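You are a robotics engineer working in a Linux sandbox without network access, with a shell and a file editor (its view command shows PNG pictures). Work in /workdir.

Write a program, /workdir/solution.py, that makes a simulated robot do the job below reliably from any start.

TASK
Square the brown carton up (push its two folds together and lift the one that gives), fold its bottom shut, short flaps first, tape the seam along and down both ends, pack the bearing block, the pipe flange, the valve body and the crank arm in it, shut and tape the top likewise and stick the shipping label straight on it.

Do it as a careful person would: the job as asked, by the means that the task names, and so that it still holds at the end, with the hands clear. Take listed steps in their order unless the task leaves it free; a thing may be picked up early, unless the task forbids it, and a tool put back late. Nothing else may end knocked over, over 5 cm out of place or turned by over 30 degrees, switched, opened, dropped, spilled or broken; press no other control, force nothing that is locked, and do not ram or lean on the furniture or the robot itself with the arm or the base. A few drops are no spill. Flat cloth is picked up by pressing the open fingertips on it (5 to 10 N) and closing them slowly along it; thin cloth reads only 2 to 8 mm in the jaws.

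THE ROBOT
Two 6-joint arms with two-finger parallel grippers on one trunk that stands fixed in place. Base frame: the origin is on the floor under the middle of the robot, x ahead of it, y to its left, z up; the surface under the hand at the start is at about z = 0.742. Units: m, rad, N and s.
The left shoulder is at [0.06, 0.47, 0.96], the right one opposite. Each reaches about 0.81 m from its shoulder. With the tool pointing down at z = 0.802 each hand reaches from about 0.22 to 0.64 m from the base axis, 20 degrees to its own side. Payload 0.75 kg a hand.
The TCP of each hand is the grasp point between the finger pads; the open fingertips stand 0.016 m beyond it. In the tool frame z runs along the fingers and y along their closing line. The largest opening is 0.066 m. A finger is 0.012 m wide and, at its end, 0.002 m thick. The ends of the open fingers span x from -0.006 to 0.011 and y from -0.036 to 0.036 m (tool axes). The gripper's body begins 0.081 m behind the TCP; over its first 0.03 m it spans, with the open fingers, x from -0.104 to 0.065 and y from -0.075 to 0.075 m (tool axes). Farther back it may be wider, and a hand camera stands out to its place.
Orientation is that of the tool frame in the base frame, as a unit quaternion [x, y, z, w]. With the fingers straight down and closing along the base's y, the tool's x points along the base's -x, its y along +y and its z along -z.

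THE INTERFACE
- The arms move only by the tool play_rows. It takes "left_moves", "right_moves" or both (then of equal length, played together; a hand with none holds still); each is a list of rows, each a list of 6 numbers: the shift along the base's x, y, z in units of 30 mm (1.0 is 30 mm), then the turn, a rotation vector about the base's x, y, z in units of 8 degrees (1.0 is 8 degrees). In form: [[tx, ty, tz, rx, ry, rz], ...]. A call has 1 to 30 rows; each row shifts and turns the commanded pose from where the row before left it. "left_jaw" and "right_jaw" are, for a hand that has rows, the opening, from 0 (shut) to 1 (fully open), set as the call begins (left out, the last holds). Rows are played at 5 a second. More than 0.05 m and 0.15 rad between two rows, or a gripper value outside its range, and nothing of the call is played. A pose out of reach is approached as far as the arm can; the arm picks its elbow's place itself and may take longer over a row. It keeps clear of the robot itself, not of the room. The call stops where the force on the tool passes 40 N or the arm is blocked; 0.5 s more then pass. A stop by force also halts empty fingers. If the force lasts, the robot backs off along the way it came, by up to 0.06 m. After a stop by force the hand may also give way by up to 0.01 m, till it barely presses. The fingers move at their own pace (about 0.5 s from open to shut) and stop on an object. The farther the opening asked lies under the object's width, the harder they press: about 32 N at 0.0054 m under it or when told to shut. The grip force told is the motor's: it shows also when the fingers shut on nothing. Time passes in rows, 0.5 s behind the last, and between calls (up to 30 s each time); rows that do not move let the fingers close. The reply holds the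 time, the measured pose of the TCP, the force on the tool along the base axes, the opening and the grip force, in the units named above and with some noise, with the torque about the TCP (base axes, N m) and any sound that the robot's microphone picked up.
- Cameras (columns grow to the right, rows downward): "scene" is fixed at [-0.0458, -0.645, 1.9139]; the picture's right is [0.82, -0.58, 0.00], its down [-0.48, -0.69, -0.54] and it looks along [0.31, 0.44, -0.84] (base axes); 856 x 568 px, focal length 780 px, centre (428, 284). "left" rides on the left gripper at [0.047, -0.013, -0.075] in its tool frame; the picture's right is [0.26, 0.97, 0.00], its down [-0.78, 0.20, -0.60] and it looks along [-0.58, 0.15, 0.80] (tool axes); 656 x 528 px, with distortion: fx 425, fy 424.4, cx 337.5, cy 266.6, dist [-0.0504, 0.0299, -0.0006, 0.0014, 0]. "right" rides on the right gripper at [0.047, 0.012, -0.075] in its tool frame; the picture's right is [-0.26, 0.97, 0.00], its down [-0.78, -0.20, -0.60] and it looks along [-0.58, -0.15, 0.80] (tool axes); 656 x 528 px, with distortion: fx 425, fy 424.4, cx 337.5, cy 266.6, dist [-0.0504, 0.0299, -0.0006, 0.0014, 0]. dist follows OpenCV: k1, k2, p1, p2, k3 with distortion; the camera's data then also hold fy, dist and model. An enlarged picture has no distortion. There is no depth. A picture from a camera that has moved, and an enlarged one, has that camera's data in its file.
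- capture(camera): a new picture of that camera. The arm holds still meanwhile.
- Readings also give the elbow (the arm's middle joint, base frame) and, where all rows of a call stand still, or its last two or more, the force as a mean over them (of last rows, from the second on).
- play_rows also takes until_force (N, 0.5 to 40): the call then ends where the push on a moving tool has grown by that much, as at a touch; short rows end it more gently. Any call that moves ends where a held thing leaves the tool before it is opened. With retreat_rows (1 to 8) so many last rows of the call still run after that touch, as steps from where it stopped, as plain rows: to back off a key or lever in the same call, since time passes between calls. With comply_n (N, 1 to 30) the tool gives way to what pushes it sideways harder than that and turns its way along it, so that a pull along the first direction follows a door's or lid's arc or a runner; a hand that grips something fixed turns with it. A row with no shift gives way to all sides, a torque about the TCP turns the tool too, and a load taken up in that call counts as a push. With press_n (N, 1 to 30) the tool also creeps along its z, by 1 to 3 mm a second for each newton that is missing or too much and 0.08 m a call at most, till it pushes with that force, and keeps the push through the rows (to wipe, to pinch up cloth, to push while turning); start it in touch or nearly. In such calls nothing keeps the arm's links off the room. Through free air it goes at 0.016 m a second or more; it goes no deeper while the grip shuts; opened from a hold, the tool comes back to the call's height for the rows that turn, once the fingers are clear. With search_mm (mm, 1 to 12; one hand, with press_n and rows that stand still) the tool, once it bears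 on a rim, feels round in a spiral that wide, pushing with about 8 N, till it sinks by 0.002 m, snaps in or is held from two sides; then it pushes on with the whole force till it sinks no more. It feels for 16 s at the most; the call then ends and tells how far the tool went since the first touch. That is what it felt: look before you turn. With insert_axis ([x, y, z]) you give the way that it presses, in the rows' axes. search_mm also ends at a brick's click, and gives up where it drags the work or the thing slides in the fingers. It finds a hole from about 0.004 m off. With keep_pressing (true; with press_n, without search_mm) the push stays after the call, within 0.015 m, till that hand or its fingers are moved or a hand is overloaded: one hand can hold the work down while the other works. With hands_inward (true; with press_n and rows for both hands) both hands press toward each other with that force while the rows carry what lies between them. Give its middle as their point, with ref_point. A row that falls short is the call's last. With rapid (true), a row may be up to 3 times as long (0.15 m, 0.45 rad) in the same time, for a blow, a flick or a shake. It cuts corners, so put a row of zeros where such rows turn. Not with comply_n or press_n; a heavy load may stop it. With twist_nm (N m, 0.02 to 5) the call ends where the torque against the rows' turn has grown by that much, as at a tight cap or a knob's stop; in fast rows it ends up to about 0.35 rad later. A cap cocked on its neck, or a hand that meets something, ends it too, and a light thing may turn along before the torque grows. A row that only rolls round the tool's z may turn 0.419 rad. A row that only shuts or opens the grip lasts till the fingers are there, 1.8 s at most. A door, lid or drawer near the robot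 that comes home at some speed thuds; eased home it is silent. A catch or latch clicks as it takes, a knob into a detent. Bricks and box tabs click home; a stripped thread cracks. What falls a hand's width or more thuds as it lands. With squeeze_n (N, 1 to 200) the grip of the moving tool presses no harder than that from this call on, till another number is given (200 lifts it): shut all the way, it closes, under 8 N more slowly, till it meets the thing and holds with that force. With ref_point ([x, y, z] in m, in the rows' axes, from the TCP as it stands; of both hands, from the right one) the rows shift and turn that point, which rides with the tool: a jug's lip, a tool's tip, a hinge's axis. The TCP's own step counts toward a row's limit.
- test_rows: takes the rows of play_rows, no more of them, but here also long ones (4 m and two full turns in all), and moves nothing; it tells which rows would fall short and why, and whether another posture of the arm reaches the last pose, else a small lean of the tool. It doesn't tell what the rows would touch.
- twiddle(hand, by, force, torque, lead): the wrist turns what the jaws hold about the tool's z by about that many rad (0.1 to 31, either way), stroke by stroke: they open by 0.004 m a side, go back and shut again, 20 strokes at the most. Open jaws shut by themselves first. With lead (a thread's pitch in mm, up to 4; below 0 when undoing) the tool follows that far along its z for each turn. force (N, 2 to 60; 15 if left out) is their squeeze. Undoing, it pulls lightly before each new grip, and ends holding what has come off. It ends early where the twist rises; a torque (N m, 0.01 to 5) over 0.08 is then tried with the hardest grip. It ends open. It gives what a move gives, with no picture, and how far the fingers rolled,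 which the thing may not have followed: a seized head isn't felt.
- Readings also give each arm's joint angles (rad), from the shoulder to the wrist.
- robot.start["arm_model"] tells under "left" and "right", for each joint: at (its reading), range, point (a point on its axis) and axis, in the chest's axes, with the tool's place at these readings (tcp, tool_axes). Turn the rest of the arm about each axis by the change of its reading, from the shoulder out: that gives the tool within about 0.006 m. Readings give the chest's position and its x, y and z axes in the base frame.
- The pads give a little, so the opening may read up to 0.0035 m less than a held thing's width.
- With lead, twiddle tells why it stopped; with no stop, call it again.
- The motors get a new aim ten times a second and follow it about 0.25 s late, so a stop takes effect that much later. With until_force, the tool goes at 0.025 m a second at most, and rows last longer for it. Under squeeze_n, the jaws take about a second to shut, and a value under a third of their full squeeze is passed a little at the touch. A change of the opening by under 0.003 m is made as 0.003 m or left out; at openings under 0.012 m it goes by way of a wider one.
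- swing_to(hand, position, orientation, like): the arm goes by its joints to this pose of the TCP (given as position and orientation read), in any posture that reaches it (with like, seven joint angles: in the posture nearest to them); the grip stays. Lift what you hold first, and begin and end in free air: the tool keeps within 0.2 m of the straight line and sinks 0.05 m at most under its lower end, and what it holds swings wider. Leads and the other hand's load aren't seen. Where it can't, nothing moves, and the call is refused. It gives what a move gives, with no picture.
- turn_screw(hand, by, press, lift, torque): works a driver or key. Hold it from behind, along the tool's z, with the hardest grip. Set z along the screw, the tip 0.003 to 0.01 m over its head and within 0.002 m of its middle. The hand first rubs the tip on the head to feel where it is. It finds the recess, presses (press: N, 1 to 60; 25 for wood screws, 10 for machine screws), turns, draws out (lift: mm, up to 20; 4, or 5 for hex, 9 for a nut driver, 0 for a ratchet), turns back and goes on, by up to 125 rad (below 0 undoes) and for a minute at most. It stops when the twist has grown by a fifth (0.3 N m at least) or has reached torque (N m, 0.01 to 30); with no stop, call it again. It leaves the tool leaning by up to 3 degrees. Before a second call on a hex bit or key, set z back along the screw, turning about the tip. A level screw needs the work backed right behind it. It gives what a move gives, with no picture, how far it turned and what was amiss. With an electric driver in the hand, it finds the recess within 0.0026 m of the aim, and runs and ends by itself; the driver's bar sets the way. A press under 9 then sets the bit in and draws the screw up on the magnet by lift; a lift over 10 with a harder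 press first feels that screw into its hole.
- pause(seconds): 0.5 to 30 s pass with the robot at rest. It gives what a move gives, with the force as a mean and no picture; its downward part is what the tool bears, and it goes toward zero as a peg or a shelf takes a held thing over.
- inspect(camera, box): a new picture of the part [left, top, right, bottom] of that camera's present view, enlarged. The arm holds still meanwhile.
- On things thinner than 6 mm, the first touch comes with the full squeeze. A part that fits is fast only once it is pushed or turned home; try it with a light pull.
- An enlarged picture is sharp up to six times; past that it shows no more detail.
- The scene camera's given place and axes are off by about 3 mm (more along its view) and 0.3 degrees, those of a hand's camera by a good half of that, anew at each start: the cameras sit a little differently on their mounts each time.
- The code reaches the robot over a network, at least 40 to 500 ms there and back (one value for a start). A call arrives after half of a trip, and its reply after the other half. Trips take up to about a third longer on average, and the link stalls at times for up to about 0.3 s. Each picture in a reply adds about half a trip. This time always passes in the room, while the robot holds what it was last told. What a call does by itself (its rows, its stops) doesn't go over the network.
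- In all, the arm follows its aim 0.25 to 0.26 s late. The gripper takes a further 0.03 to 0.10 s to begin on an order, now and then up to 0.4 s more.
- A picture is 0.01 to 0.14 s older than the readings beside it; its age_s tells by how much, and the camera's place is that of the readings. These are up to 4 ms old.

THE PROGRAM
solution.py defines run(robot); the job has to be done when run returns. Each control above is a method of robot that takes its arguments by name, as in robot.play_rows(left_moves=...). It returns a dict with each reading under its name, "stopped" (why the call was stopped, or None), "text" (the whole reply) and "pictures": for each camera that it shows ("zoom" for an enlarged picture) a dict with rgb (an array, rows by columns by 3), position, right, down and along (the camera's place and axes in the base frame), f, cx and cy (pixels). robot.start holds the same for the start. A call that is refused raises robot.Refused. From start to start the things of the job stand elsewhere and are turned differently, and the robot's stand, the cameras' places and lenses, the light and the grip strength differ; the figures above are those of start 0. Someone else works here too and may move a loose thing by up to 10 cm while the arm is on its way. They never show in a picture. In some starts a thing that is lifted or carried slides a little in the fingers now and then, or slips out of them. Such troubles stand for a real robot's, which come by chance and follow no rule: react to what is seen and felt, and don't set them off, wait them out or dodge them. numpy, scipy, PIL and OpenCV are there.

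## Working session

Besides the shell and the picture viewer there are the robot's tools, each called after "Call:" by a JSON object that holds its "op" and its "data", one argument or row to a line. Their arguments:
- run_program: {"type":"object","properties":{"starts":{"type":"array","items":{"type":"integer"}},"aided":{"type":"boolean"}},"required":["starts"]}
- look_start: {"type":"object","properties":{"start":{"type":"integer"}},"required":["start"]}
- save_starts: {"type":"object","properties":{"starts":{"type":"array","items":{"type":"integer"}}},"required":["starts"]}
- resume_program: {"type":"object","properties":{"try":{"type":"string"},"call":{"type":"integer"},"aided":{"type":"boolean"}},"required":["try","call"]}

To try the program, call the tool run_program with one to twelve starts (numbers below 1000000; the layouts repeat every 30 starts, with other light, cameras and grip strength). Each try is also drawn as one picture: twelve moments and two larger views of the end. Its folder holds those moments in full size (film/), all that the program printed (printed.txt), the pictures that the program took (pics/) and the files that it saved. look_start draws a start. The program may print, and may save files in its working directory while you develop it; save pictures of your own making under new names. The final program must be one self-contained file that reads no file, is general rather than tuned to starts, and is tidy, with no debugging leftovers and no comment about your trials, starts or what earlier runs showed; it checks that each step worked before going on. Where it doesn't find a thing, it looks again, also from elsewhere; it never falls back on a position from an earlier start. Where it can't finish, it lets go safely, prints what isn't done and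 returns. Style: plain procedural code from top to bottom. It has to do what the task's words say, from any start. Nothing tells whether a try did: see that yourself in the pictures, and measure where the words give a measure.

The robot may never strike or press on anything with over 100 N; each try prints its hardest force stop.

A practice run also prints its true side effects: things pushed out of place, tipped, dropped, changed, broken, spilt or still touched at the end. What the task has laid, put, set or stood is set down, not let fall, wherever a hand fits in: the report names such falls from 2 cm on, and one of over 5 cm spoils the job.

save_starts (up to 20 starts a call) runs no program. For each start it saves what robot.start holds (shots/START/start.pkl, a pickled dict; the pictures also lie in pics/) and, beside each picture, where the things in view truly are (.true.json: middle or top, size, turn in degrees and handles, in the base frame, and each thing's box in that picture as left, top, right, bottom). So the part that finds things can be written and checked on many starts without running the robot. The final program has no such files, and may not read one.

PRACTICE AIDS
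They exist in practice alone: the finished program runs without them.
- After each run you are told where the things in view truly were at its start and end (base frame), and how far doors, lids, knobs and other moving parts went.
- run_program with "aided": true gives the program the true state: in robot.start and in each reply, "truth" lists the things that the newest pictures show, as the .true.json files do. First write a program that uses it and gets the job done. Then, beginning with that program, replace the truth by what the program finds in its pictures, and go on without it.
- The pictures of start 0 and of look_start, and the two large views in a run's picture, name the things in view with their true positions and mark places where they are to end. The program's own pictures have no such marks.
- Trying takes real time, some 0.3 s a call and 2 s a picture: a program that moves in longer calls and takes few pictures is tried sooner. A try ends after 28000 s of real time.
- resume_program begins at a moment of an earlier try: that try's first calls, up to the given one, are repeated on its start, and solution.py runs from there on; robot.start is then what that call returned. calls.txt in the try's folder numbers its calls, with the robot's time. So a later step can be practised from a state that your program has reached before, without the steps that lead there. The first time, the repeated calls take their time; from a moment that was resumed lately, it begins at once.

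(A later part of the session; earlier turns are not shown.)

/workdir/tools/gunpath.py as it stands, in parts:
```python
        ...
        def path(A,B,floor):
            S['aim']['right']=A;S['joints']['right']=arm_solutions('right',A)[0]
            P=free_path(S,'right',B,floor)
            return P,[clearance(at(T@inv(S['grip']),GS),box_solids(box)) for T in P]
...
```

```bash
cd /workdir; cat src/flaps.py src/label.py
```

```text
from things import *

# ---------------------------------------------------------------- folding the upper flaps of the standing carton

LONG_FLAP = {"left": "back", "right": "front"}
CREASE_MOMENT = {"left": 0.20, "right": 0.20, "front": 0.29, "back": 0.29}
SPRING_BACK, OVERBENT = 57 * DEG, 143
HOLD_OPENING, HOLD_PLACE, HOLD_FORCE = 0.036, -0.064, 14.0


def crease(box, wall, angle=0.0):
    """Frame on an upper flap's crease: x along it, -y out to the flap's tip, z out of its inner face."""
    return front_frame(box) @ flap_frame(wall_frames(box["fold"]), wall, -1, angle)


def flap_angle(box, wall):
    return box["flaps"].get((wall, -1), 0.0) / DEG


def with_flaps(box, degrees, *walls):
    return box | {"flaps": box["flaps"] | {(wall, -1): degrees * DEG for wall in walls}}


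def solids_without(box, *walls):
    keep = [3 * k + n for k, wall in enumerate(WALLS) for n in range(3) if n != 1 or wall not in walls]
    return box_solids(box)[keep]


def room_for(T, others, opening=0.0):
    return clearance(at(T, hand_solids(opening)), others)


def over_carton(box, ahead, aside, twist):
    """Tool axes with the fingers down and the wrist leant to the carton's far end and to its left; untwisted, the jaws close across it."""
    return rz(box["place"][2] - np.pi / 2) @ rot((-aside, ahead, 0)) @ rz(twist) @ axes(-EZ, EY)


def bending_step(box, wall, R, face, degrees, out, along=0.0, off=0.0, opening=0.0, length=FLAP):
    """The pose at which the fingers just touch a flap's outer (-1) or inner (1) face, and the push that holds it at that angle.

    Open jaws straddle the flap and bear on it with their hind finger."""
    frame = crease(box, wall, degrees * DEG)
    hind = face * np.sign(R[:, 1] @ crease(box, wall)[:3, 2])
    T = tip_pose(at(frame, (along, -out, 0)) - hind * opening / 2 * R[:, 1], R)
    ends = at(inv(frame) @ T, hand_solids(opening)[[int(hind < 0)] if opening else [0, 1]])
    points = (ends[:, ::2, None] + np.linspace(0, 1, 25)[:, None] * (ends[:, 1::2] - ends[:, ::2])[:, :, None]).reshape(-1, 3)
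    touch = min(points[points[:, 1] > -length], key=lambda p: face * p[2])
    bent = np.clip(-face * (degrees - flap_angle(box, wall)) * DEG / SPRING_BACK, 0, 1)
    away = (BOARD / 2 - face * touch[2]) * frame[:3, 2] + off * crease(box, wall, max(degrees, 0) * DEG)[:3, 2]
    return shifted(T, face * away), face * frame[:3, 2] * CREASE_MOMENT[wall] * bent / touch[1]


def remembering(make):
    """The same function of an array, keeping its last result."""
    last = {}

    def made(x):
        if last.get("x") is not x:
            last.update(x=x, result=make(x))
        return last["result"]
    return made


def come_to_flaps(S, steps, jaws, up):
    """Both hands come down from above to their first steps."""
    above = {hand: eased(hand, shifted(steps[hand][0][0], up * EZ)) for hand in HANDS}
    travel(S, **above, floor=at(above["right"], TIP)[2], jaws=jaws)
    settle(S, *HANDS, within=0.005, tries=1)
    peek(S, "above")
    move(S, *(steps[hand][0][0] for hand in HANDS), step=0.02)
    settle(S, *HANDS)
    peek(S, "start")


def short_flap_axes(box, x, hand, degrees):
    """x holds each hand's first and last lean and twist, then the hands' place along the flaps and up them."""
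    first, last = x[:12].reshape(2, 2, 3)[HANDS.index(hand)]
    return over_carton(box, *(first + np.clip((degrees - 60) / 80, 0, 1) * (last - first)))


def short_flap_steps(box, x, marks, out=None):
    return {hand: [bending_step(box, hand, short_flap_axes(box, x, hand, degrees), -1, degrees, out or x[13], SIDE[hand] * x[12], off)
                   for degrees, off in marks] for hand in HANDS}


def end_stop(box, x, hand, off):
    """The fingers stand against an end wall, just under its crease."""
    return bending_step(box, hand, short_flap_axes(box, x, hand, 0), -1, 0, -0.012, SIDE[hand] * x[12], off, length=0.0)[0]


def plan_short_flaps(box):
    others, angles = solids_without(box, "left", "right"), (0, 50, 80, 110, OVERBENT)
    poses = remembering(lambda x: {hand: [T for T, _ in steps] for hand, steps in short_flap_steps(box, x, [(a, 0.0) for a in angles]).items()})
    stops = remembering(lambda x: {hand: [end_stop(box, x, hand, 0.012)] * (box["stance"] == "bottom up") for hand in HANDS})

    def gripping(x):
        normals = np.abs([crease(box, hand, angles[k] * DEG)[:3, 2] @ poses(x)[hand][k][:3, :3] for hand in HANDS for k in (2, 4)])
        return [(x[13] - 0.03) / 0.004, (0.05 - x[13]) / 0.004, (0.6 - normals[:, 0].max()) / 0.1, (0.85 - normals[:, 1].max()) / 0.08,
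                (0.6 - np.abs(np.diff(x[:12].reshape(2, 2, 3), axis=1)).max()) / 0.1]

    starts = [np.append(vec(*turns) * DEG, (along, 0.035)) for *turns, along in (
        (-25, 9, 288, 0, 13, 265, 3, 3, 274, -2, 14, 273, 0.034), (-28, 5, 92, -1, -7, 92, -8, -10, 91, 0, -8, 86, -0.011),
        (-25, 1, 248, 0, -3, 271, 8, -17, 67, -1, -9, 88, 0.022), (-23, 0, 274, 1, 3, 269, 4, -19, 289, 0, -6, 269, 0.037))]
    x = climb(starts, [0.06, 0.06, 0.12] * 4 + [0.006, 0.002], gripping,
              lambda x: [ease(hand, stops(x)[hand] + poses(x)[hand])[0] / 0.5 for hand in HANDS],
              lambda x: [room_for(T, others) / 0.008 for hand in HANDS for T in stops(x)[hand] + poses(x)[hand][2:]],
              lambda x: [room_for(A, at(B, hand_solids(0.0))) / 0.015 for A, B in zip(poses(x)["left"][1:], poses(x)["right"][1:])])
    note("short plan", x[:12] / DEG, x[12:])
    return x


def angles_up_to(first, last):
    return np.linspace(first, last, max(2, int((last - first) / 11)) + 1)[1:]


def crease_short_flap(S, box, x, hand, first):
    """One hand bends its flap over and lets it spring back, while the other keeps the light carton from sliding."""
    other, creased = other_hand(hand), with_flaps(box, max(100 - SPRING_BACK / DEG, flap_angle(box, hand)), hand)
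    go(S, other, end_stop(box, x, other, 0.014), step=0.015)
    settle(S, other)
    for state, marks, most in ((box, [(first, 0.003)] + [(degrees, 0.0) for degrees in angles_up_to(first, 100)], 2.5),
                               (creased, [(80, 0.0), (60, 0.0), (40, 0.005)], 0.0)):
        steps = [(eased(hand, T, 0.59), push) for T, push in short_flap_steps(state, x, marks, 0.055)[hand]]
        bear_along(S, {hand: steps, other: [(end_stop(box, x, other, 0.001), -0.8 * push * (1, 1, 0)) for _, push in steps]}, most=most)
    peek(S, "creased")
    ready = {hand: steps[0][0] for hand, steps in short_flap_steps(box, x, [(first, 0.018)]).items()}
    move(S, **{hand: ready[hand], other: [end_stop(box, x, other, 0.014), ready[other]]}, step=0.015)
    settle(S, *HANDS)
    return creased


def fold_short_flaps(S, box):
    """The hands fold a short flap each, against one another, and bend it far in, since it springs back."""
    x, first = plan_short_flaps(box), min(0.0, *(flap_angle(box, hand) for hand in HANDS))
    come_to_flaps(S, short_flap_steps(box, x, [(first, 0.018)]), {hand: 0.0 for hand in HANDS}, 0.085)
    for hand in HANDS[::-1]:
        if box["stance"] == "bottom up" and flap_angle(box, hand) < 25:
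            box = crease_short_flap(S, box, x, hand, first)
    bear_along(S, short_flap_steps(box, x, [(first, 0.003)] + [(degrees, 0.0) for degrees in (*angles_up_to(first, OVERBENT), *[OVERBENT] * 3)]))
    peek(S, "bent")
    behind = max(np.linalg.norm(lag(S, hand)[:3]) for hand in HANDS)
    note("bent", [(S["push"][hand], lag(S, hand)[:3] * 1000) for hand in HANDS])
    rest(S, 10)
    steps = short_flap_steps(with_flaps(box, 85, *HANDS), x, [(125, 0.0), (108, 0.0), (90, 0.002), (75, 0.01)])
    bear_along(S, steps, most=0.0)
    move(S, *(eased(hand, shifted(S["aim"][hand], 0.10 * EZ), 0.59) for hand in HANDS), step=0.02)
    peek(S, "free")
    if behind > 0.016:
        raise Trouble("the fingers didn't get down into the carton")


def left_flap_step(box, x, degrees, out=FLAP - HOLD_OPENING / 2, off=0.0):
    """The left jaws straddle their flap, so that they end with a finger on each long flap."""
    return bending_step(box, "back", over_carton(box, x[0], 0, x[1]), -1, degrees, out - min(degrees, 0) / 5000, -HOLD_PLACE, off, HOLD_OPENING)


def low_on_left_flap(box):
    """The lowest place on the left flap at which the jaws still straddle it."""
    return max(0.025, FLAP - (HOLD_OPENING - 0.008) / np.sin(max(flap_angle(box, "back"), 1) * DEG))


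def right_flap_step(box, x, degrees, off=0.0):
    return bending_step(box, "front", over_carton(box, *x[2:5]), -1, degrees, x[5] - min(degrees, 0) / 3000, HOLD_PLACE + x[6], off * (1.3 - min(degrees, 0) / 30))


def plan_long_flaps(box):
    low = low_on_left_flap(box)
    poses = remembering(lambda x: {"left": [left_flap_step(box, x, *mark)[0] for mark in ((flap_angle(box, "back"), low, 0.01), (max(10, flap_angle(box, "back")), low), (60,), (90,))],
                                   "right": [right_flap_step(box, x, *mark)[0] for mark in ((flap_angle(box, "front"), 0.01), (60,), (90,), (90,))]})
    starts = [np.append(vec(-45, left, 10, -40, right) * DEG, (0.04, 0.004)) for left in (0, 180) for right in range(0, 360, 45)]
    x = climb(starts, (0, 0, 0.08, 0.08, 0.15, 0.002, 0.003),
              lambda x: [(x[5] - 0.034) / 0.006, (0.014 - abs(x[6])) / 0.007, (0.95 - np.hypot(*x[2:4])) / 0.1],
              lambda x: (vec(0.40, 0.695) - abs(poses(x)["right"][-1][2, :2])) / (0.1, 0.04),
              lambda x: [ease(hand, poses(x)[hand])[0] / 0.5 for hand in HANDS],
              lambda x: [room_for(A, at(B, hand_solids(0.0)), HOLD_OPENING) / 0.012 for A, B in zip(poses(x)["left"][1:], poses(x)["right"][1:])])
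    note("long plan", x[:5] / DEG, x[5:])
    return x


def fold_long_flaps(S, box):
    """The right hand folds its flap against the left one, low on the other flap; then it holds the carton down, and the left hand folds and holds both."""
    x, left, right, low = plan_long_flaps(box), flap_angle(box, "back"), flap_angle(box, "front"), low_on_left_flap(box)
    steps = {"left": [left_flap_step(box, x, left, low, off) for off in (0.011, 0.001)], "right": [right_flap_step(box, x, right, off) for off in (0.011, 0.001)]}
    stops = [left_flap_step(box, x, degrees, low) for degrees in np.arange(left, max(left, 0) + 15)]
    for degrees in (*angles_up_to(right, 90), 90):
        steps["right"].append(right_flap_step(box, x, degrees))
        steps["left"].append(next((stop for stop in stops if np.hypot(*stop[1][:2]) >= 0.8 * np.hypot(*steps["right"][-1][1][:2])), stops[-1]))
    come_to_flaps(S, steps, {"left": HOLD_OPENING, "right": 0.0}, 0.085)
    bear_along(S, {hand: steps[hand][1:] for hand in HANDS}, most=4.0)
    S["push"] = {"left": np.zeros(3), "right": -HOLD_FORCE * EZ}
    move(S, [left_flap_step(box, x, left, *mark)[0] for mark in ((low, 0.004), (FLAP - HOLD_OPENING / 2, 0.004))], S["aim"]["right"], step=0.008)
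    peek(S, "right down")
    bear_along(S, {"left": [left_flap_step(box, x, degrees) for degrees in (*angles_up_to(left, 90), 90)]}, most=4.0)
    S["push"] = {"left": -HOLD_FORCE * EZ, "right": np.zeros(3)}
    move(S, [S["aim"]["left"]] * 3, S["aim"]["right"])
    go(S, "right", shifted(S["aim"]["right"], 0.06 * EZ - 0.04 * S["aim"]["right"][:3, 2]), step=0.015)
    note("held", lag(S, "left") * 1000)
    peek(S, "held")


def hold_long_flaps(S, box):
    """The left hand comes down on the shut flaps."""
    T = left_flap_step(box, plan_long_flaps(box), 90)[0]
    travel(S, left=shifted(T, 0.05 * EZ), floor=at(T, TIP)[2] + 0.05, jaws={"left": HOLD_OPENING})
    go(S, "left", shifted(T, 0.012 * EZ))
    settle(S, "left")
    S["push"]["left"] = -HOLD_FORCE * EZ
    go(S, "left", T, step=0.003)


def swinging_steps(box, x, last, shares):
    steps = {}
    for hand, turn in zip(HANDS, x.reshape(2, 3)):
        first = flap_angle(box, LONG_FLAP[hand])
        steps[hand] = [bending_step(box, LONG_FLAP[hand], over_carton(box, *turn), -np.sign(last), first + share * (last - first), 0.054, off=off) for share, off in shares]
    return steps


def swing_long_flaps(S, box, last):
    """Bend both long flaps to an angle, outward or inward, and let them spring back."""
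    poses = remembering(lambda x: {hand: [T for T, _ in steps] for hand, steps in swinging_steps(box, x, last, [(0, 0.01), (1, 0.0)]).items()})
    lean = 10 if last < 0 else 30
    starts = [vec(0, lean, left, 0, -lean, right) * DEG for left in (90, -90) for right in (90, -90)]
    x = climb(starts, [0.06, 0.06, 0.12] * 2, lambda x: [ease(hand, poses(x)[hand])[0] / 0.5 for hand in HANDS],
              lambda x: [room_for(poses(x)[hand][0], solids_without(box, "front", "back")) / 0.01 for hand in HANDS],
              lambda x: [room_for(A, at(B, hand_solids(0.0))) / 0.02 for A, B in zip(poses(x)["left"], poses(x)["right"])])
    note("swing plan", x / DEG)
    steps = swinging_steps(box, x, last, [(0, 0.01)] + [(share, 0.0) for share in np.linspace(0, 1, 7)] + [(1, 0.0)])
    come_to_flaps(S, steps, {hand: 0.0 for hand in HANDS}, 0.065)
    bear_along(S, {hand: steps[hand][1:] for hand in HANDS}, most=3.0)
    peek(S, "swung")
    S["push"] = {hand: np.zeros(3) for hand in HANDS}
    move(S, *([steps[hand][5][0], steps[hand][3][0], shifted(steps[hand][1][0], 0.06 * EZ)] for hand in HANDS), step=0.015)
    peek(S, "free")
from seam import *

# ---------------------------------------------------------------- the label

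LABEL_SIZE, LABEL_TOP, LABEL_BITE, LABEL_PITCH = vec(0.114, 0.076), 0.075, 0.014, 20 * DEG
LABEL_FREE = LABEL_SIZE[0] - LABEL_BITE


def pinch_frame(flat, pitch=LABEL_PITCH):
    """Frame between the pads where they pinch a flat label's near end: x along the label, which slopes down there."""
    return flat @ pose((LABEL_BITE - LABEL_SIZE[0] / 2, 0, 0), ry(pitch))


def label_goal(box):
    """The label lies along the seam on the carton's left half."""
    return seam_frame(box) @ pose((0, -0.034, 0), rz(np.pi))


def hanging_label(bend):
    """The outline of the label in the frame of its pinch, as its own weight bends it."""
    angles = bend * (1 - np.linspace(0.9, 0.1, 5) ** 3)
    spine = np.vstack([-LABEL_BITE * EX, np.zeros(3), np.cumsum(np.column_stack([np.cos(angles), 0 * angles, -np.sin(angles)]), 0) * LABEL_FREE / 5])
    corners = np.vstack([spine - LABEL_SIZE[1] / 2 * EY, spine[::-1] + LABEL_SIZE[1] / 2 * EY])
    return np.stack([corners, np.roll(corners, -1, 0)], 1)


def take_label(S, goal):
    """Pinch the end that stands out from the feeder and peel the label off. Returns the tool in the frame of the pinch."""
    flat = shifted(find_thing(S, "label", 0.28), LABEL_TOP * EZ)
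    beside = np.concatenate([box_solids(S["box"]), ROBOT_BODY])
    grips = [tip_pose(np.zeros(3), rz(yaw * DEG) @ axes(EX, roll * EZ)) for yaw in (0, 10, 20, -10, 30) for roll in (1, -1)]
    T, grip = best_of([(pinch_frame(flat, LABEL_PITCH + more * DEG) @ grip, grip) for more in (0, 8, 16, 24, 30) for grip in grips],
                      lambda way: ease("left", [way[0], pinch_frame(goal) @ way[1]])[0] / 0.6,
                      lambda way: min(room_for(way[0] @ pose(-back * EZ), beside, 0.036) for back in (0, 0.03)) / 0.006)[0]
    note("label grip", T[:3, 2], grip[:3, 1])
    back = -flat[:3, 0]
    travel(S, left=shifted(T @ pose(-0.04 * EZ), 0.05 * EZ), floor=0.86, jaws={"left": 0.036})
    go(S, "left", T @ pose(-0.03 * EZ))
    settle(S, "left")
    go(S, "left", T, step=0.008)
    settle(S, "left", within=0.0012)
    peek(S, "open")
    set_jaw(S, "left", 0.0, 5)
    S["taken"]["left"] = (T, 0.0)
    go(S, "left", [shifted(T, 0.01 * EZ + 0.003 * back), shifted(T, 0.04 * EZ + 0.005 * back)], step=0.006)
    go(S, "left", shifted(T, 0.14 * EZ), step=0.02)
    return grip


def fit_label(S, grip, goal):
    """Look at the hanging label with the other hand. Returns the tool in the frame of the pinch and the label's bend."""
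    def model(x):
        return [("pale", at(tool(S, "left") @ inv(grip) @ pose(x[:3], rz(x[3])), hanging_label(x[4])))]

    target = at(tool(S, "left") @ inv(grip), 0.045 * EX)
    for swing in (0.0, 40 * DEG):
        travel(S, right=overhead("right", target, 0.28, swing), floor=goal[2, 3] + 0.16, jaws={"right": JAW})
        rest(S, 1.0)
        view = look(S, "right")
        fits = [fit_outlines(S, model, vec(0, 0, 0, yaw, 22 * DEG), (0.005, 0.005, 0.002, 0.15, 0.1), [view], (30, 20, 12, 8, 5, 4), 4) for yaw in (0, -0.25, 0.25)]
        x, _, counts = max(fits, key=lambda fit: fit[2][0, 1])
        note("label fit", x[:3] * 1000, x[3:] / DEG, counts)
        show_fit([view], model(x))
        if counts[0, 1] > max(0.5 * counts[0, 0], 30):
            return inv(pose((*x[:2], 0), rz(x[3]))) @ grip, x[4]
    raise Trouble("the label isn't in the jaws")


def lay_label(S, goal, grip, bend):
    """The hanging end tacks first; the hand draws back as it sinks, so that the label lies down without a fold."""
    ahead, _, up = ry(LABEL_PITCH) @ hanging_label(bend)[6, 0]
    poses = [shifted(pinch_frame(goal) @ grip, height * EZ + (LABEL_FREE - ahead) * min(1.0, height / -up) ** 2 * goal[:3, 0])
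             for height in (0.015 - up, *np.linspace(-up, 0.010, 7))]
    go(S, "left", poses[0], step=0.01)
    settle(S, "left", within=0.0012)
    go(S, "left", poses[1:], step=0.006)
    peek(S, "laid")


def let_go_of_label(S, goal):
    """The right fingertips hold the label down while the left ones draw out from under it."""
    poses = [goal @ tip_pose(np.zeros(3), leaning(tilt * DEG, towards * DEG, closing * DEG)) for tilt in (15, 25) for towards in (120, 150, 90) for closing in range(0, 360, 45)]
    T = best_of(poses, lambda T: ease("right", [T])[0] / 0.6, lambda T: room_for(T, at(S["aim"]["left"], hand_solids(0.02))) / 0.02)[0]
    travel(S, right=shifted(T, 0.05 * EZ), floor=goal[2, 3] + 0.05, jaws={"right": 0.0})
    go(S, "right", shifted(T, 0.01 * EZ))
    settle(S, "right")
    S["push"]["right"] = -6 * EZ
    go(S, "right", [T] * 3, step=0.003)
    release(S, "left", 0.008)
    start = S["aim"]["left"]
    go(S, "left", shifted(start, -0.026 * goal[:3, 0]), step=0.004)
    S["push"]["right"] = np.zeros(3)
    move(S, [shifted(start, -0.04 * goal[:3, 0] + 0.02 * EZ), shifted(start, -0.05 * goal[:3, 0] + 0.12 * EZ)], shifted(T, 0.03 * EZ), step=0.015)
    travel(S, left=parked("left"), floor=0.95)


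def press_label(S, goal):
    """Dab the label down all over with the two fingertips."""
    def spots(R):
        return [goal @ tip_pose(along * EX, R) for along in np.linspace(-0.05, 0.05, 8)]

    turns = [ry(tilt * DEG) @ axes(-EZ, sense * EY) for tilt in (0, -12, 12, -24) for sense in (1, -1)]
    hand, R = best_of([(hand, R) for R in turns for hand in ("right", "left")], lambda way: ease(way[0], [shifted(T, 0.012 * EZ) for T in spots(way[1])[::7]])[0] / 0.5)[0]
    note("dab", hand, R[:, 2])
    travel(S, **{hand: shifted(spots(R)[0], 0.04 * EZ), other_hand(hand): parked(other_hand(hand))}, floor=goal[2, 3] + 0.04)
    for way, opening in ((1, 0.0), (-1, 0.028), (1, 0.056)):
        go(S, hand, shifted(spots(R)[::way][0], 0.012 * EZ), jaw=opening)
        settle(S, hand)
        for T in spots(R)[::way]:
            S["push"][hand] = np.zeros(3)
            go(S, hand, [shifted(S["aim"][hand], (T[2, 3] + 0.010 - S["aim"][hand][2, 3]) * EZ)] * 2 + [shifted(T, 0.010 * EZ), shifted(T, 0.004 * EZ)])
            S["push"][hand] = -7 * EZ
            go(S, hand, [T] * 2)
        S["push"][hand] = np.zeros(3)
        go(S, hand, shifted(T, 0.012 * EZ), step=0.004)
    go(S, hand, shifted(T, 0.06 * EZ), jaw=JAW)


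def seen_label(S, goal):
    """How far the label on the carton lies from its goal: along, across and in turn; or None."""
    travel(S, right=overhead("right", goal[:3, 3], 0.26), left=parked("left"), floor=goal[2, 3] + 0.06, jaws={"right": JAW})
    rest(S)
    frame = spot(S, look(S, "right"), "label", goal[:3, 3], 0.08, goal[2, 3] - LABEL_TOP)
    if frame is None:
        return None
    return vec(*(inv(goal) @ frame)[:2, 3], wrap(2 * bearing_of((inv(goal) @ frame)[:3, 0])) / 2)


def fetch_label(S):
    grip = take_label(S, label_goal(S["box"]))
    goal = label_goal(find_carton(S, S["box"], hands=["right"]))
    travel(S, left=shifted(pinch_frame(goal) @ grip, 0.10 * EZ + 0.02 * goal[:3, 0]), floor=goal[2, 3] + 0.08)
    settle(S, "left")
    lay_label(S, goal, *fit_label(S, grip, goal))
    let_go_of_label(S, goal)
    press_label(S, goal)


def stick_label(S):
    for _ in range(3):
        attempt(S, fetch_label)
        off = seen_label(S, label_goal(find_carton(S, S["box"])))
        note("label off", off)
        if off is not None:
            break
    if off is None or abs(off[2]) > 5 * DEG:
        raise Trouble("the label isn't straight on the carton")
```

```bash
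cd /workdir; cat > tools/wrap.py <<'EOF'
"""Wrap long lines inside brackets, with visual indents."""
import tokenize,io,ast,textwrap
LIMIT=128
def breaks(text,row):
    """Places in that row where it may be broken: (column, indent, depth, weight)."""
    stack,out,prev=[],[],None
    for t in tokenize.generate_tokens(io.StringIO(text).readline):
        if t.start[0]>row: break
        if t.type in(tokenize.NL,tokenize.COMMENT): continue
        if t.start[0]==row and prev is not None and prev.end[0]==row and stack and t.string not in ')]}':
            top=stack[-1]
            if prev.string==',' and not top['lambda'] and not top['target']: out.append((t.start[1],top['col'],len(stack),0 if not top['comp'] else 3,top['kind']))
            elif t.string=='for': out.append((t.start[1],top['col'],len(stack),0 if not top['comp'] else .4,top['kind']))
            elif t.string in('if','else','and','or'): out.append((t.start[1],top['col'],len(stack),.7,top['kind']))
            elif t.string in'+-' and t.string and prev.end[1]<t.start[1] and prev.string not in ',(=*/:@' and prev.string not in('if','else','in'): out.append((t.start[1],top['col'],len(stack),1.2,top['kind']))
        if t.type==tokenize.OP and t.string in '([{':
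            index=t.string=='[' and prev is not None and prev.end==t.start and (prev.type==tokenize.NAME or prev.string in ')]')
            stack.append({'col':t.start[1]+1,'lambda':False,'comp':False,'target':False,'kind':'index' if index else t.string})
        elif t.type==tokenize.OP and t.string in ')]}': stack.pop()
        elif stack:
            top=stack[-1]
            if t.string=='lambda': top['lambda']=True
            elif t.string==':': top['lambda']=False
            elif t.string=='for': top['comp']=top['target']=True
            elif t.string=='in': top['target']=False
        prev=t
    return out
def wrap(text):
    before=ast.dump(ast.parse(text));left=[];row=0
    lines=text.split('\n')
    while row<len(lines):
        line=lines[row]
        if len(line)>LIMIT and not line.lstrip().startswith(('#','"""')):
            top=max(k for k in range(row+1) if lines[k] and not lines[k][0].isspace() and not lines[k].startswith('#'))
            end=next((k for k in range(row+1,len(lines)) if lines[k] and not lines[k][0].isspace()),len(lines))
            try: found=[b for b in breaks('\n'.join(lines[top:end])+'\n',row-top+1) if b[0]-1<=LIMIT and b[0]-b[1]>6 and b[4]!='index']
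            except tokenize.TokenError: found=[]
            def cost(b):
                rest=len(line)-b[0]
                return b[2]+b[3]+(.9 if b[1]+rest>LIMIT else 0)+(.6 if rest<12 else 0)+(.8 if b[0]-b[1]<22 else 0)-b[0]/400
            if found and min(map(cost,found))<3.4+min(b[2] for b in found)-1:
                col,indent,depth,*_=min(found,key=cost)
                lines[row:row+1]=[line[:col].rstrip(),' '*indent+line[col:]]
                # brackets opened in the moved part shift their own continuation lines
                moved=line[col:];opened=0;k=row+2
                level=0;lowest=0
                for ch in moved:
                    level+=(ch in'([{')-(ch in')]}');lowest=min(lowest,level)
                opened=level-lowest
                while opened>0:
                    lines[k]=lines[k][col-indent:] if lines[k][:col-indent].isspace() else lines[k]
                    opened+=sum(ch in'([{' for ch in lines[k])-sum(ch in')]}' for ch in lines[k]);k+=1
        row+=1
    text='\n'.join(lines)
    assert ast.dump(ast.parse(text))==before
    return text
EOF
python3 - <<'EOF'
import sys; sys.path.insert(0,'/workdir/tools')
import wrap,difflib
t=open('/workdir/solution.py').read()
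w=wrap.wrap(t)
open('/tmp/w.py','w').write(w)
print(len(t.split('\n')),len(w.split('\n')))
for k,l in enumerate(w.split('\n')):
    if len(l)>128: print(k+1,len(l),l)
EOF
```

```text
2686 2791
538 132     """How well inside its reach and its joints' ranges the arm can keep along the poses (1 is well), and its first joint angles."""
562 132     """The poses to command so that the tool truly follows the path: each soft joint is led by its friction and by what it bears."""
658 132     """The option whose worst rating is the best, and that rating; the cheaper ratings come first, ties go to the earlier option."""
699 130     """From the aim to T: the wrist goes straight, or over a hump to keep the hand above the floor, and its joints turn evenly."""
1066 133     """Fit the carton's place, the angle of its walls and of the loose flaps. Returns it and the share of its outline that agrees."""
1083 135     """Look at the carton with these hands and the scene camera, from other places too if need be. The first guess is the likeliest."""
1474 139     """Tool axes with the fingers down and the wrist leant to the carton's far end and to its left; untwisted, the jaws close across it."""
1627 155     """The right hand folds its flap against the left one, low on the other flap; then it holds the carton down, and the left hand folds and holds both."""
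1685 155 # For each part: where the fingertips take it, its width there, the degrees between its pairs of faces (0 where it is round), and its quarter of the floor.
1948 139     """Pinch the handle lightly and raise it, so that the gun swings in the jaws; then grip hard and lift it by standing it on its nose."""
2069 152     return face["first"] + share * (face["last"] - face["first"]) - off * face["into"], face["leans"][0] + share * (face["leans"][1] - face["leans"][0])
2085 134     """From free air, bring the roller to bear on a face, harder and harder till the roll rasps. Returns the sounds that this made."""
2102 139     """Roll while the tape comes off, and return whether it did all the way. At the foot of a wall it may snap on the other seam's tape."""
2121 135     """Roll the tape on over a face, or on from where it stopped. Where the roll falls silent, go back and try again, also to one side.
2230 146     """For each two centimetres of the tape's way, from the far end on: 1 where a view shows tape, 0 where the views show bare board, else nan."""
2597 143                                                                                 for k, F in enumerate(frames)] + [(frames[-1] @ grip, -2 * EZ)]
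```

```bash
cd /workdir; diff solution.py /tmp/w.py | grep '^>' | cut -c3- | head -215
```

```text
                slope = np.column_stack([normal * view["f"],
                                         -np.sum(normal * (p - view["c"]), 1)]) / depth[:, None] @ T[:3, :3].T
        solids.append(at(pose(a, axes(b - a, dirs[1])),
                         block((-0.06, -0.05, -0.04), (0.045, 0.05, np.linalg.norm(b - a) + 0.02))))
HAND_HULL = np.vstack([block((-0.002, -0.036, 0.016), (0.010, 0.036, 0.016))[::2],
                       block((-0.040, -0.076, -0.110), (0.035, 0.076, -0.075)),
    shoulder(hand) + block((-0.1, -0.075, -0.2),
                           (ahead, 0.075, top)) for hand in HANDS for ahead, top in ((0.11, -0.06), (0.07, 0.04))])
    S = {"robot": robot, "reply": robot.start, "errors": np.zeros(len(ERRORS_SPREAD)),
         "errors cov": np.diag(ERRORS_SPREAD ** 2),
        S["reply"] = S["robot"].swing_to(hand=hand, position=T[:3, 3].tolist(),
                                         orientation=Rotation.from_matrix(T[:3, :3]).as_quat().tolist(),
        for place, newton, joints in ((points[2], ELBOW_WEIGHT, 2), (points[3], WRIST_WEIGHT, 3),
                                      (at(T, -0.1 * EZ), HAND_WEIGHT, 6), (at(T, middle), weight, 6)):
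    paths = {hand: [short_of_stretch(hand, T, 0.598) for T in path]
             for hand, path in zip(HANDS, (left, right)) if path is not None}
    finger = np.where(BOX_CORNERS[:, 2:] > 0, block((-0.002, 0, 0), (0.010, 0.003, 0.016)),
                      block((-0.032, 0, -0.045), (0.028, 0.024, 0)))
    return np.linalg.solve(J.T @ (J / STIFFNESS[:, None]) + 0.0015 * np.eye(3),
                           point_lag(S, hand) if behind is None else behind)
        inside = (np.abs(X * np.cos(yaw) + Y * np.sin(yaw)) < size[0] / 2) & (np.abs(Y * np.cos(yaw)
                                                                                     - X * np.sin(yaw)) < size[1] / 2)
    return min((shifted(parked(hand), (x, y * SIDE[hand], 0))
                for x, y in ((0, 0), (0, 0.2), (0.2, 0.1), (-0.06, 0.3), (0.2, 0.25))), key=hidden)
            total = total + sample(cv2.copyMakeBorder(known, 1, 1, 1, 1, cv2.BORDER_CONSTANT, value=0.5),
                                   project(view, moved) + 1).mean(1)
    shift, turn, _ = best_place(views, "card", surface_points(box_solids(box), 3), middle_frame(box)[:3, 3],
                                shift_grid(0.13, 0.013), np.arange(-40, 41, 8) * DEG)
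        attempt(S, travel, **{hand: lookout(hand, target, SIDE[hand] * swing) for hand in hands}, floor=1.03,
                jaws={hand: JAW for hand in hands})
        for moved in (lambda guess: guess, lambda guess: searched(guess, views),
                      lambda guess: guess | {"place": best[0]["place"]}):
    return front_frame(box) @ wall_frames(box["fold"])["back"] @ pose((along, -HALF_LONG - 0.001, -BOARD / 2),
                                                                      axes(EY, -EZ if rolled else EZ))
    turns = [(t, a, c) for c in (0, 180, 15, 195, -15, 165)
             for t, a in ((13, -2), (13, 2), (15, -2), (15, 2), (10, 0))] if turning else [
        (t, a, c) for a in (0, 20, -20, 35, -35) for t in (35, 45, 25) for c in (0, 180, 30, 210, -30, 150, 60, 240, -60,
                                                                                 120, 90, -90)]
    return best_of((side_poses(hand, frames, *vec(*turn) * DEG, turning) for turn in turns), square_on,
                   lambda poses: ease(hand, poses[::2])[0] / 0.7, room)
            plans.append((min(side[1] for side in sides.values()), turner, frames,
                          {hand: side[0] for hand, side in sides.items()}))
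    return {"hand": hand, "colour": tint, "lines": np.vstack(lines),
            "solids": np.array([block(b[::2], b[1::2]) for b in blocks]) / 1000}
    "bearing block": shape("left",
                           [chain([(20.5, 11.5), (37, 11.5), (37, 20.5), (-37, 20.5), (-37, 11.5), (-20.5, 11.5),
                                   *arc(0, -2, 18.5, 185, 355)], 27),
                            hole(0, -2, 10, 27)], [(-42, 42, 11, 21, 0, 28), (-20, 20, -21, 11, 0, 27)]),
    "valve body": shape("left", [chain(mirrored(vec((24, 14), (20, 18))), 34), hole(0, 0, 9, 34)],
                        [(-24, 24, -18, 18, 0, 34), (-36, 36, -12, 12, 5, 29)]),
    "pipe flange": shape("right", [chain(mirrored(vec((38, 8), (12, 22))), 8), hole(28, 0, 4.5, 8), hole(-28, 0, 4.5, 8),
                                   hole(0, 0, 10, 32)],
                                 chain([(-17, -8.5), (26, -5.5), *arc(35, 0, 10, -135, 135), (26, 5.5), (-17, 8.5)],
                                       16, False)],
    poses = (viewing_pose(hand, target, distance, leaning(tilt * DEG, bearing, bearing + swing + np.pi / 2))
             for tilt in range(-15, 40, 5))
    for x, y, swing in ((0.42, 0.37, 0), (0.30, 0.28, 25), (0.32, 0.50, 0), (0.52, 0.28, -25), (0.52, 0.52, 0),
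                        (0.42, 0.40, 70), (0.36, 0.16, 0)):
        targets = {hand: vec(x, y * SIDE[hand], TABLE_Z)
                   for hand in HANDS if any(SHAPES[name]["hand"] == hand for name in names)}
        travel(S, **{hand: overhead(hand, target, 0.42, SIDE[hand] * swing * DEG) for hand, target in targets.items()},
               floor=1.0,
    return {hand: [bending_step(box, hand, short_flap_axes(box, x, hand, degrees), -1, degrees, out or x[13],
                                SIDE[hand] * x[12], off)
    poses = remembering(lambda x: {hand: [T for T, _ in steps]
                                   for hand, steps in short_flap_steps(box, x, [(a, 0.0) for a in angles]).items()})
        normals = np.abs([crease(box, hand, angles[k] * DEG)[:3, 2] @ poses(x)[hand][k][:3, :3]
                          for hand in HANDS for k in (2, 4)])
        return [(x[13] - 0.03) / 0.004, (0.05 - x[13]) / 0.004, (0.6 - normals[:, 0].max()) / 0.1,
                (0.85 - normals[:, 1].max()) / 0.08,
              lambda x: [room_for(A, at(B, hand_solids(0.0))) / 0.015
                         for A, B in zip(poses(x)["left"][1:], poses(x)["right"][1:])])
        bear_along(S, {hand: steps, other: [(end_stop(box, x, other, 0.001), -0.8 * push * (1, 1, 0)) for _, push in steps]},
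                   most=most)
    bear_along(S, short_flap_steps(box, x, [(first, 0.003)]
                                   + [(degrees, 0.0) for degrees in (*angles_up_to(first, OVERBENT), *[OVERBENT] * 3)]))
    return bending_step(box, "back", over_carton(box, x[0], 0, x[1]), -1, degrees, out - min(degrees, 0) / 5000, -HOLD_PLACE,
                        off, HOLD_OPENING)
    return bending_step(box, "front", over_carton(box, *x[2:5]), -1, degrees, x[5] - min(degrees, 0) / 3000, HOLD_PLACE + x[6],
                        off * (1.3 - min(degrees, 0) / 30))
    poses = remembering(lambda x: {"left": [left_flap_step(box, x, *mark)[0]
                                            for mark in ((flap_angle(box, "back"), low, 0.01),
                                                         (max(10, flap_angle(box, "back")), low), (60,), (90,))],
                                   "right": [right_flap_step(box, x, *mark)[0]
                                             for mark in ((flap_angle(box, "front"), 0.01), (60,), (90,), (90,))]})
    starts = [np.append(vec(-45, left, 10, -40, right) * DEG, (0.04, 0.004))
              for left in (0, 180) for right in range(0, 360, 45)]
              lambda x: [room_for(A, at(B, hand_solids(0.0)), HOLD_OPENING) / 0.012
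                         for A, B in zip(poses(x)["left"][1:], poses(x)["right"][1:])])
    steps = {"left": [left_flap_step(box, x, left, low, off) for off in (0.011, 0.001)],
             "right": [right_flap_step(box, x, right, off) for off in (0.011, 0.001)]}
        steps["left"].append(next((stop for stop in stops
                                   if np.hypot(*stop[1][:2]) >= 0.8 * np.hypot(*steps["right"][-1][1][:2])), stops[-1]))
    move(S, [left_flap_step(box, x, left, *mark)[0] for mark in ((low, 0.004), (FLAP - HOLD_OPENING / 2, 0.004))],
         S["aim"]["right"], step=0.008)
        steps[hand] = [bending_step(box, LONG_FLAP[hand], over_carton(box, *turn), -np.sign(last),
                                    first + share * (last - first), 0.054, off=off) for share, off in shares]
    poses = remembering(lambda x: {hand: [T for T, _ in steps]
                                   for hand, steps in swinging_steps(box, x, last, [(0, 0.01), (1, 0.0)]).items()})
HOLDS = {"bearing block": (vec(0, -0.001, 0.011), 0.039, 90, vec(-1, -1)),
         "pipe flange": (vec(0, 0, 0.014), 0.029, 0, vec(1, 1)),
    return part_grip(name, twist, pitch), floor_frame(box) @ shifted(placed,
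                                                                     -EZ * at(placed, SHAPES[name]["solids"])[..., 2].min())
    return [room_for(frame @ grip, others, size + 0.015) / 0.006,
            room_for(grip, SHAPES[name]["solids"], size + 0.008) / 0.005 + 0.5,
    hand, (_, size, facets,
           quarter), solids, carton = SHAPES[name]["hand"], HOLDS[name], SHAPES[name]["solids"], box_solids(box)
        return [*(corners.min(0) + 0.003) / 0.006, *(vec(LENGTH, WIDTH) / 2 - corners.max(0)) / 0.008,
                (16 * DEG - np.hypot(*x[5:])) / 0.07]
    x = climb(starts, (0.15 * (facets == 0), 0.08, 0.004, 0.003, 0.08, 0.05, 0.05), in_quarter,
              lambda x: taking_ratings(name, frame, others, *x[:2]), placing)
    poses = [tip_pose(bore, leaning(tilt * DEG, towards * DEG, (towards + back) * DEG))
             for tilt in (0, 15, 28) for towards in range(0, 360, 30) for back in (0, 180)]
    shift = best_of(shifts, lambda d: (solids[..., 0].min() + d[0] - S["mat"][0] + BENCH_EDGE) / 0.015,
                    lambda d: ease(hand, [shifted(T, d)])[0] / 0.5,
                    lambda d: min(min(clearance(solids + s * d, others), room_for(shifted(T, s * d), others)) / 0.01
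                                  for s in (1, 0.5)),
    bear_along(S, {hand: [(shifted(T, s * shift), 3 * s * unit(shift) - 5 * EZ) for s in np.linspace(0, 1, 5)]},
               most=2.5, step=0.005)
        T = best_of(poses, lambda T: 1.3 - np.linalg.norm(at(inv(floor) @ T, HAND_CAMERA)[:2] - place) / 0.08,
                    lambda T: ease(hand, [T])[0] / 0.3)[0]
ROLLER, GUN_NOSE, GUN_PINCH, GUN_MIDDLE = vec(0.1415, -0.050, 0.0), vec(0.150, -0.045, -0.029), vec(-0.046, -0.018,
                                                                                                    -0.018), vec(0.025,
                                                                                                                 -0.005, -0.003)
GUN_LINES = {"handle": np.vstack([chain([(x, -28.3) for x in range(-65, -29, 6)] + [*arc(-28.8, -23.5, 4.8, -90, -45)],
                                        11.9, False),
                                  chain([*arc(-28.8, -23.5, 4.8, -30, 0), *((-24, y) for y in range(-22, -13, 2)),
                                         *arc(-28.8, -12.5, 4.8, 0, 90),
    travel(S, right=eased("right", shifted(raised_gun(G, 62 * DEG) @ S["grip"], 0.09 * EZ)),
           floor=seam_frame(S["box"])[2, 3] + GUN_HEADROOM)
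    poses = [raised_gun(G, s * 55 * DEG) @ turned(grip, EY * droop_of(grip) * max(0.0, 1 - s / 0.7), at(grip, TIP))
             for s in np.linspace(1, 0, 8)]
FAR_WALL = {"into": EX, "press": 3.1, "first": vec(-END - ROLLER_RADIUS, 0, -0.0465),
            "last": vec(-END - ROLLER_RADIUS, 0, -0.008),
NEAR_WALL = {"into": -EX, "press": 2.95, "first": vec(END + ROLLER_RADIUS, 0, -0.011),
             "last": vec(END + ROLLER_RADIUS, 0, -0.060),
    go(S, "right", [taping_pose(S, tape, place, a) for place, a in zip(np.atleast_2d(places), np.resize(lean, 9))], step=step,
       turn=9 * step)
    roll_to(S, tape, [start, start + 0.85 * after["into"] * ((goal - start) @ after["into"]), goal],
            [lean, next_lean, next_lean], step=0.012)
    poses = [frame @ tip_pose(vec(-0.02, -0.056, 0),
                              axes(vec(-np.sin(tilt) * np.sin(skew), np.sin(tilt) * np.cos(skew), -np.cos(tilt)), sense * EX))
    go(S, "left", [shifted(S["aim"]["left"], frame[:3, :3] @ away) for away in ((0.02, 0, 0.016), (0.03, -0.11, 0.016))],
       step=0.015)
    return at(seam_frame(box),
              np.stack([np.clip(u, -END, END) - v * np.tan(box["fold"] - np.pi / 2), v, np.minimum(END - abs(u), 0.0)], -1))
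    target, things = at(frame, (end * END, 0, -0.015)), np.concatenate([obstacles(S, *S["packed"]), box_solids(box),
                                                                        ROBOT_BODY])
    starts = [vec(25 * DEG, towards * DEG, closing * DEG, 0.25)
              for towards in range(0, 360, 45) for closing in range(0, 360, 45)]
    x = climb(starts, (0.1, 0.2, 0.2, 0.02), facing, lambda x: ease(hand, [viewing(x)])[0] / 0.4,
              lambda x: room_for(viewing(x), things, JAW) / 0.04, rounds=150)
    points = seam_points(box, (along[:, None] + vec(-0.004, 0, 0.004)).ravel(),
                         vec(-0.05, -0.043, -0.036, -0.012, -0.007, 0.007, 0.012, 0.036, 0.043, 0.05))
        clear = sample(cv2.copyMakeBorder(view["hidden"].astype(np.float32), 2, 2, 2, 2, cv2.BORDER_CONSTANT, value=1),
                       uv + 2).reshape(len(along), -1).max(1) < 0.5
    spine = np.vstack([-LABEL_BITE * EX, np.zeros(3),
                       np.cumsum(np.column_stack([np.cos(angles), 0 * angles, -np.sin(angles)]), 0) * LABEL_FREE / 5])
    T, grip = best_of([(pinch_frame(flat, LABEL_PITCH + more * DEG) @ grip, grip)
                       for more in (0, 8, 16, 24, 30) for grip in grips],
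        fits = [fit_outlines(S, model, vec(0, 0, 0, yaw, 22 * DEG), (0.005, 0.005, 0.002, 0.15, 0.1), [view],
                             (30, 20, 12, 8, 5, 4), 4) for yaw in (0, -0.25, 0.25)]
    poses = [goal @ tip_pose(np.zeros(3), leaning(tilt * DEG, towards * DEG, closing * DEG))
             for tilt in (15, 25) for towards in (120, 150, 90) for closing in range(0, 360, 45)]
    T = best_of(poses, lambda T: ease("right", [T])[0] / 0.6,
                lambda T: room_for(T, at(S["aim"]["left"], hand_solids(0.02))) / 0.02)[0]
    move(S, [shifted(start, -0.04 * goal[:3, 0] + 0.02 * EZ), shifted(start, -0.05 * goal[:3, 0] + 0.12 * EZ)],
         shifted(T, 0.03 * EZ), step=0.015)
    hand, R = best_of([(hand, R) for R in turns for hand in ("right", "left")],
                      lambda way: ease(way[0], [shifted(T, 0.012 * EZ) for T in spots(way[1])[::7]])[0] / 0.5)[0]
            go(S, hand, [shifted(S["aim"][hand], (T[2, 3] + 0.010 - S["aim"][hand][2, 3]) * EZ)] * 2 + [shifted(T, 0.010 * EZ),
                                                                                                        shifted(T, 0.004 * EZ)])
    R = grip["frame"][:3, :3] @ ry(-SIDE[grip["hand"]] * out) @ leaning(tilt, towards,
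                                                                        closing + (0.0 if grip["rolled"] else np.pi))
                grip["poses"] = turn_poses(grip, -0.117) + [stop_pose(grip, u, 0.01, a * DEG)
                                                            for u, a in ((-0.09, 55), (-0.06, 70), (-0.03, 84))]
                grip["poses"] = [lifting_pose(grip, *upper_fold(u, a * DEG), a * DEG)
                                 for u, a in ((-0.11, 0), (-0.02, 84), (-0.02, 135))]
    S["push"] = {"left": min(0.7 * force, strongest_push(S, "left", along) * 0.8) * along * vec(1, 1, 0) - down * EZ,
                 "right": -force * along}
    move(S, [stop_pose(low, stop + shift, 0.007, a) for a, shift in steps],
         [lifted(a, shift) for a, shift in steps], step=0.008)
        go(S, "right", [lifting_pose(high, *upper_fold(left, a) + (0, over), a) for a in np.linspace(start, end, 5)[1:]],
           step=0.008)
    travel(S, [shifted(left, up)] + low["poses"][0 if flat else 3:], [shifted(right, up)] + high["poses"],
           jaws={"left": JAW, "right": JAW})
    move(S, [shifted(left, 0.02 * EZ), shifted(left, 0.01 * EZ)],
         [shifted(right, 0.02 * EZ), shifted(right, 0.01 * EZ)], step=0.02)
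            min(room_for(T, things, JAW)
                for T in (low["poses"][0], low["poses"][2], stop_pose(low, -0.117, 0.001, 0.0))) / 0.014,
        grips = [tip_pose(vec(u, 0, z),
                          leaning(20 * DEG, (1 - SIDE[hand]) * np.pi / 2 + SIDE[hand] * aside * DEG, closing * DEG))
                       lambda grip: ease(hand, [F @ grip for F in frames[::5]])[0] / 0.5,
                       lambda grip: min(room_over_bench(S, F @ grip) for F in frames[::5]) / 0.015)[0]
        steps[hand] = [(shifted(frames[0] @ grip, 0.015 * EZ), np.zeros(3))] + [(F @ grip, (k > 0) * pull - 5 * EZ)
                                                                                for k, F in enumerate(frames)] + [(frames[-1] @ grip, -2 * EZ)]
            starts = [x] + [vec(ahead, aside, yaw * DEG)
                            for ahead in S["mat"][0] + vec(-0.02, 0.02) for aside in (-0.03, 0.0, 0.03) for yaw in (-5, 5, 15)]
        box = find_carton(S, *(lying_box(x, fold * DEG, shift)
                               for fold, shift in ((86, 0.095), (2, 0), (18, 0), (35, 0.04), (60, 0.08))), fold_spread=0.25)
        box = find_carton(S, *(with_flaps(with_flaps(box, left, "left"), right, "right")
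                               for left in (86, 0) for right in (86, 0)), loose=UPPER_FLAPS)
            held = find_carton(S, *with_long_flaps(box, (90, 90), (90, 35), (35, 90), (15, 15)), hands=["right"],
                               loose=UPPER_FLAPS[::2])
        find_carton(S, *with_long_flaps(box | {"place": S["box"]["place"]}, (5, 5), (35, 35), (60, 60), (5, 35), (35, 5)), box,
                    loose=UPPER_FLAPS[::2])
         ("folding the top's short flaps", shut_short_flaps), ("shutting and taping the top", shut_and_tape),
         ("sticking the label on", stick_label)]
```

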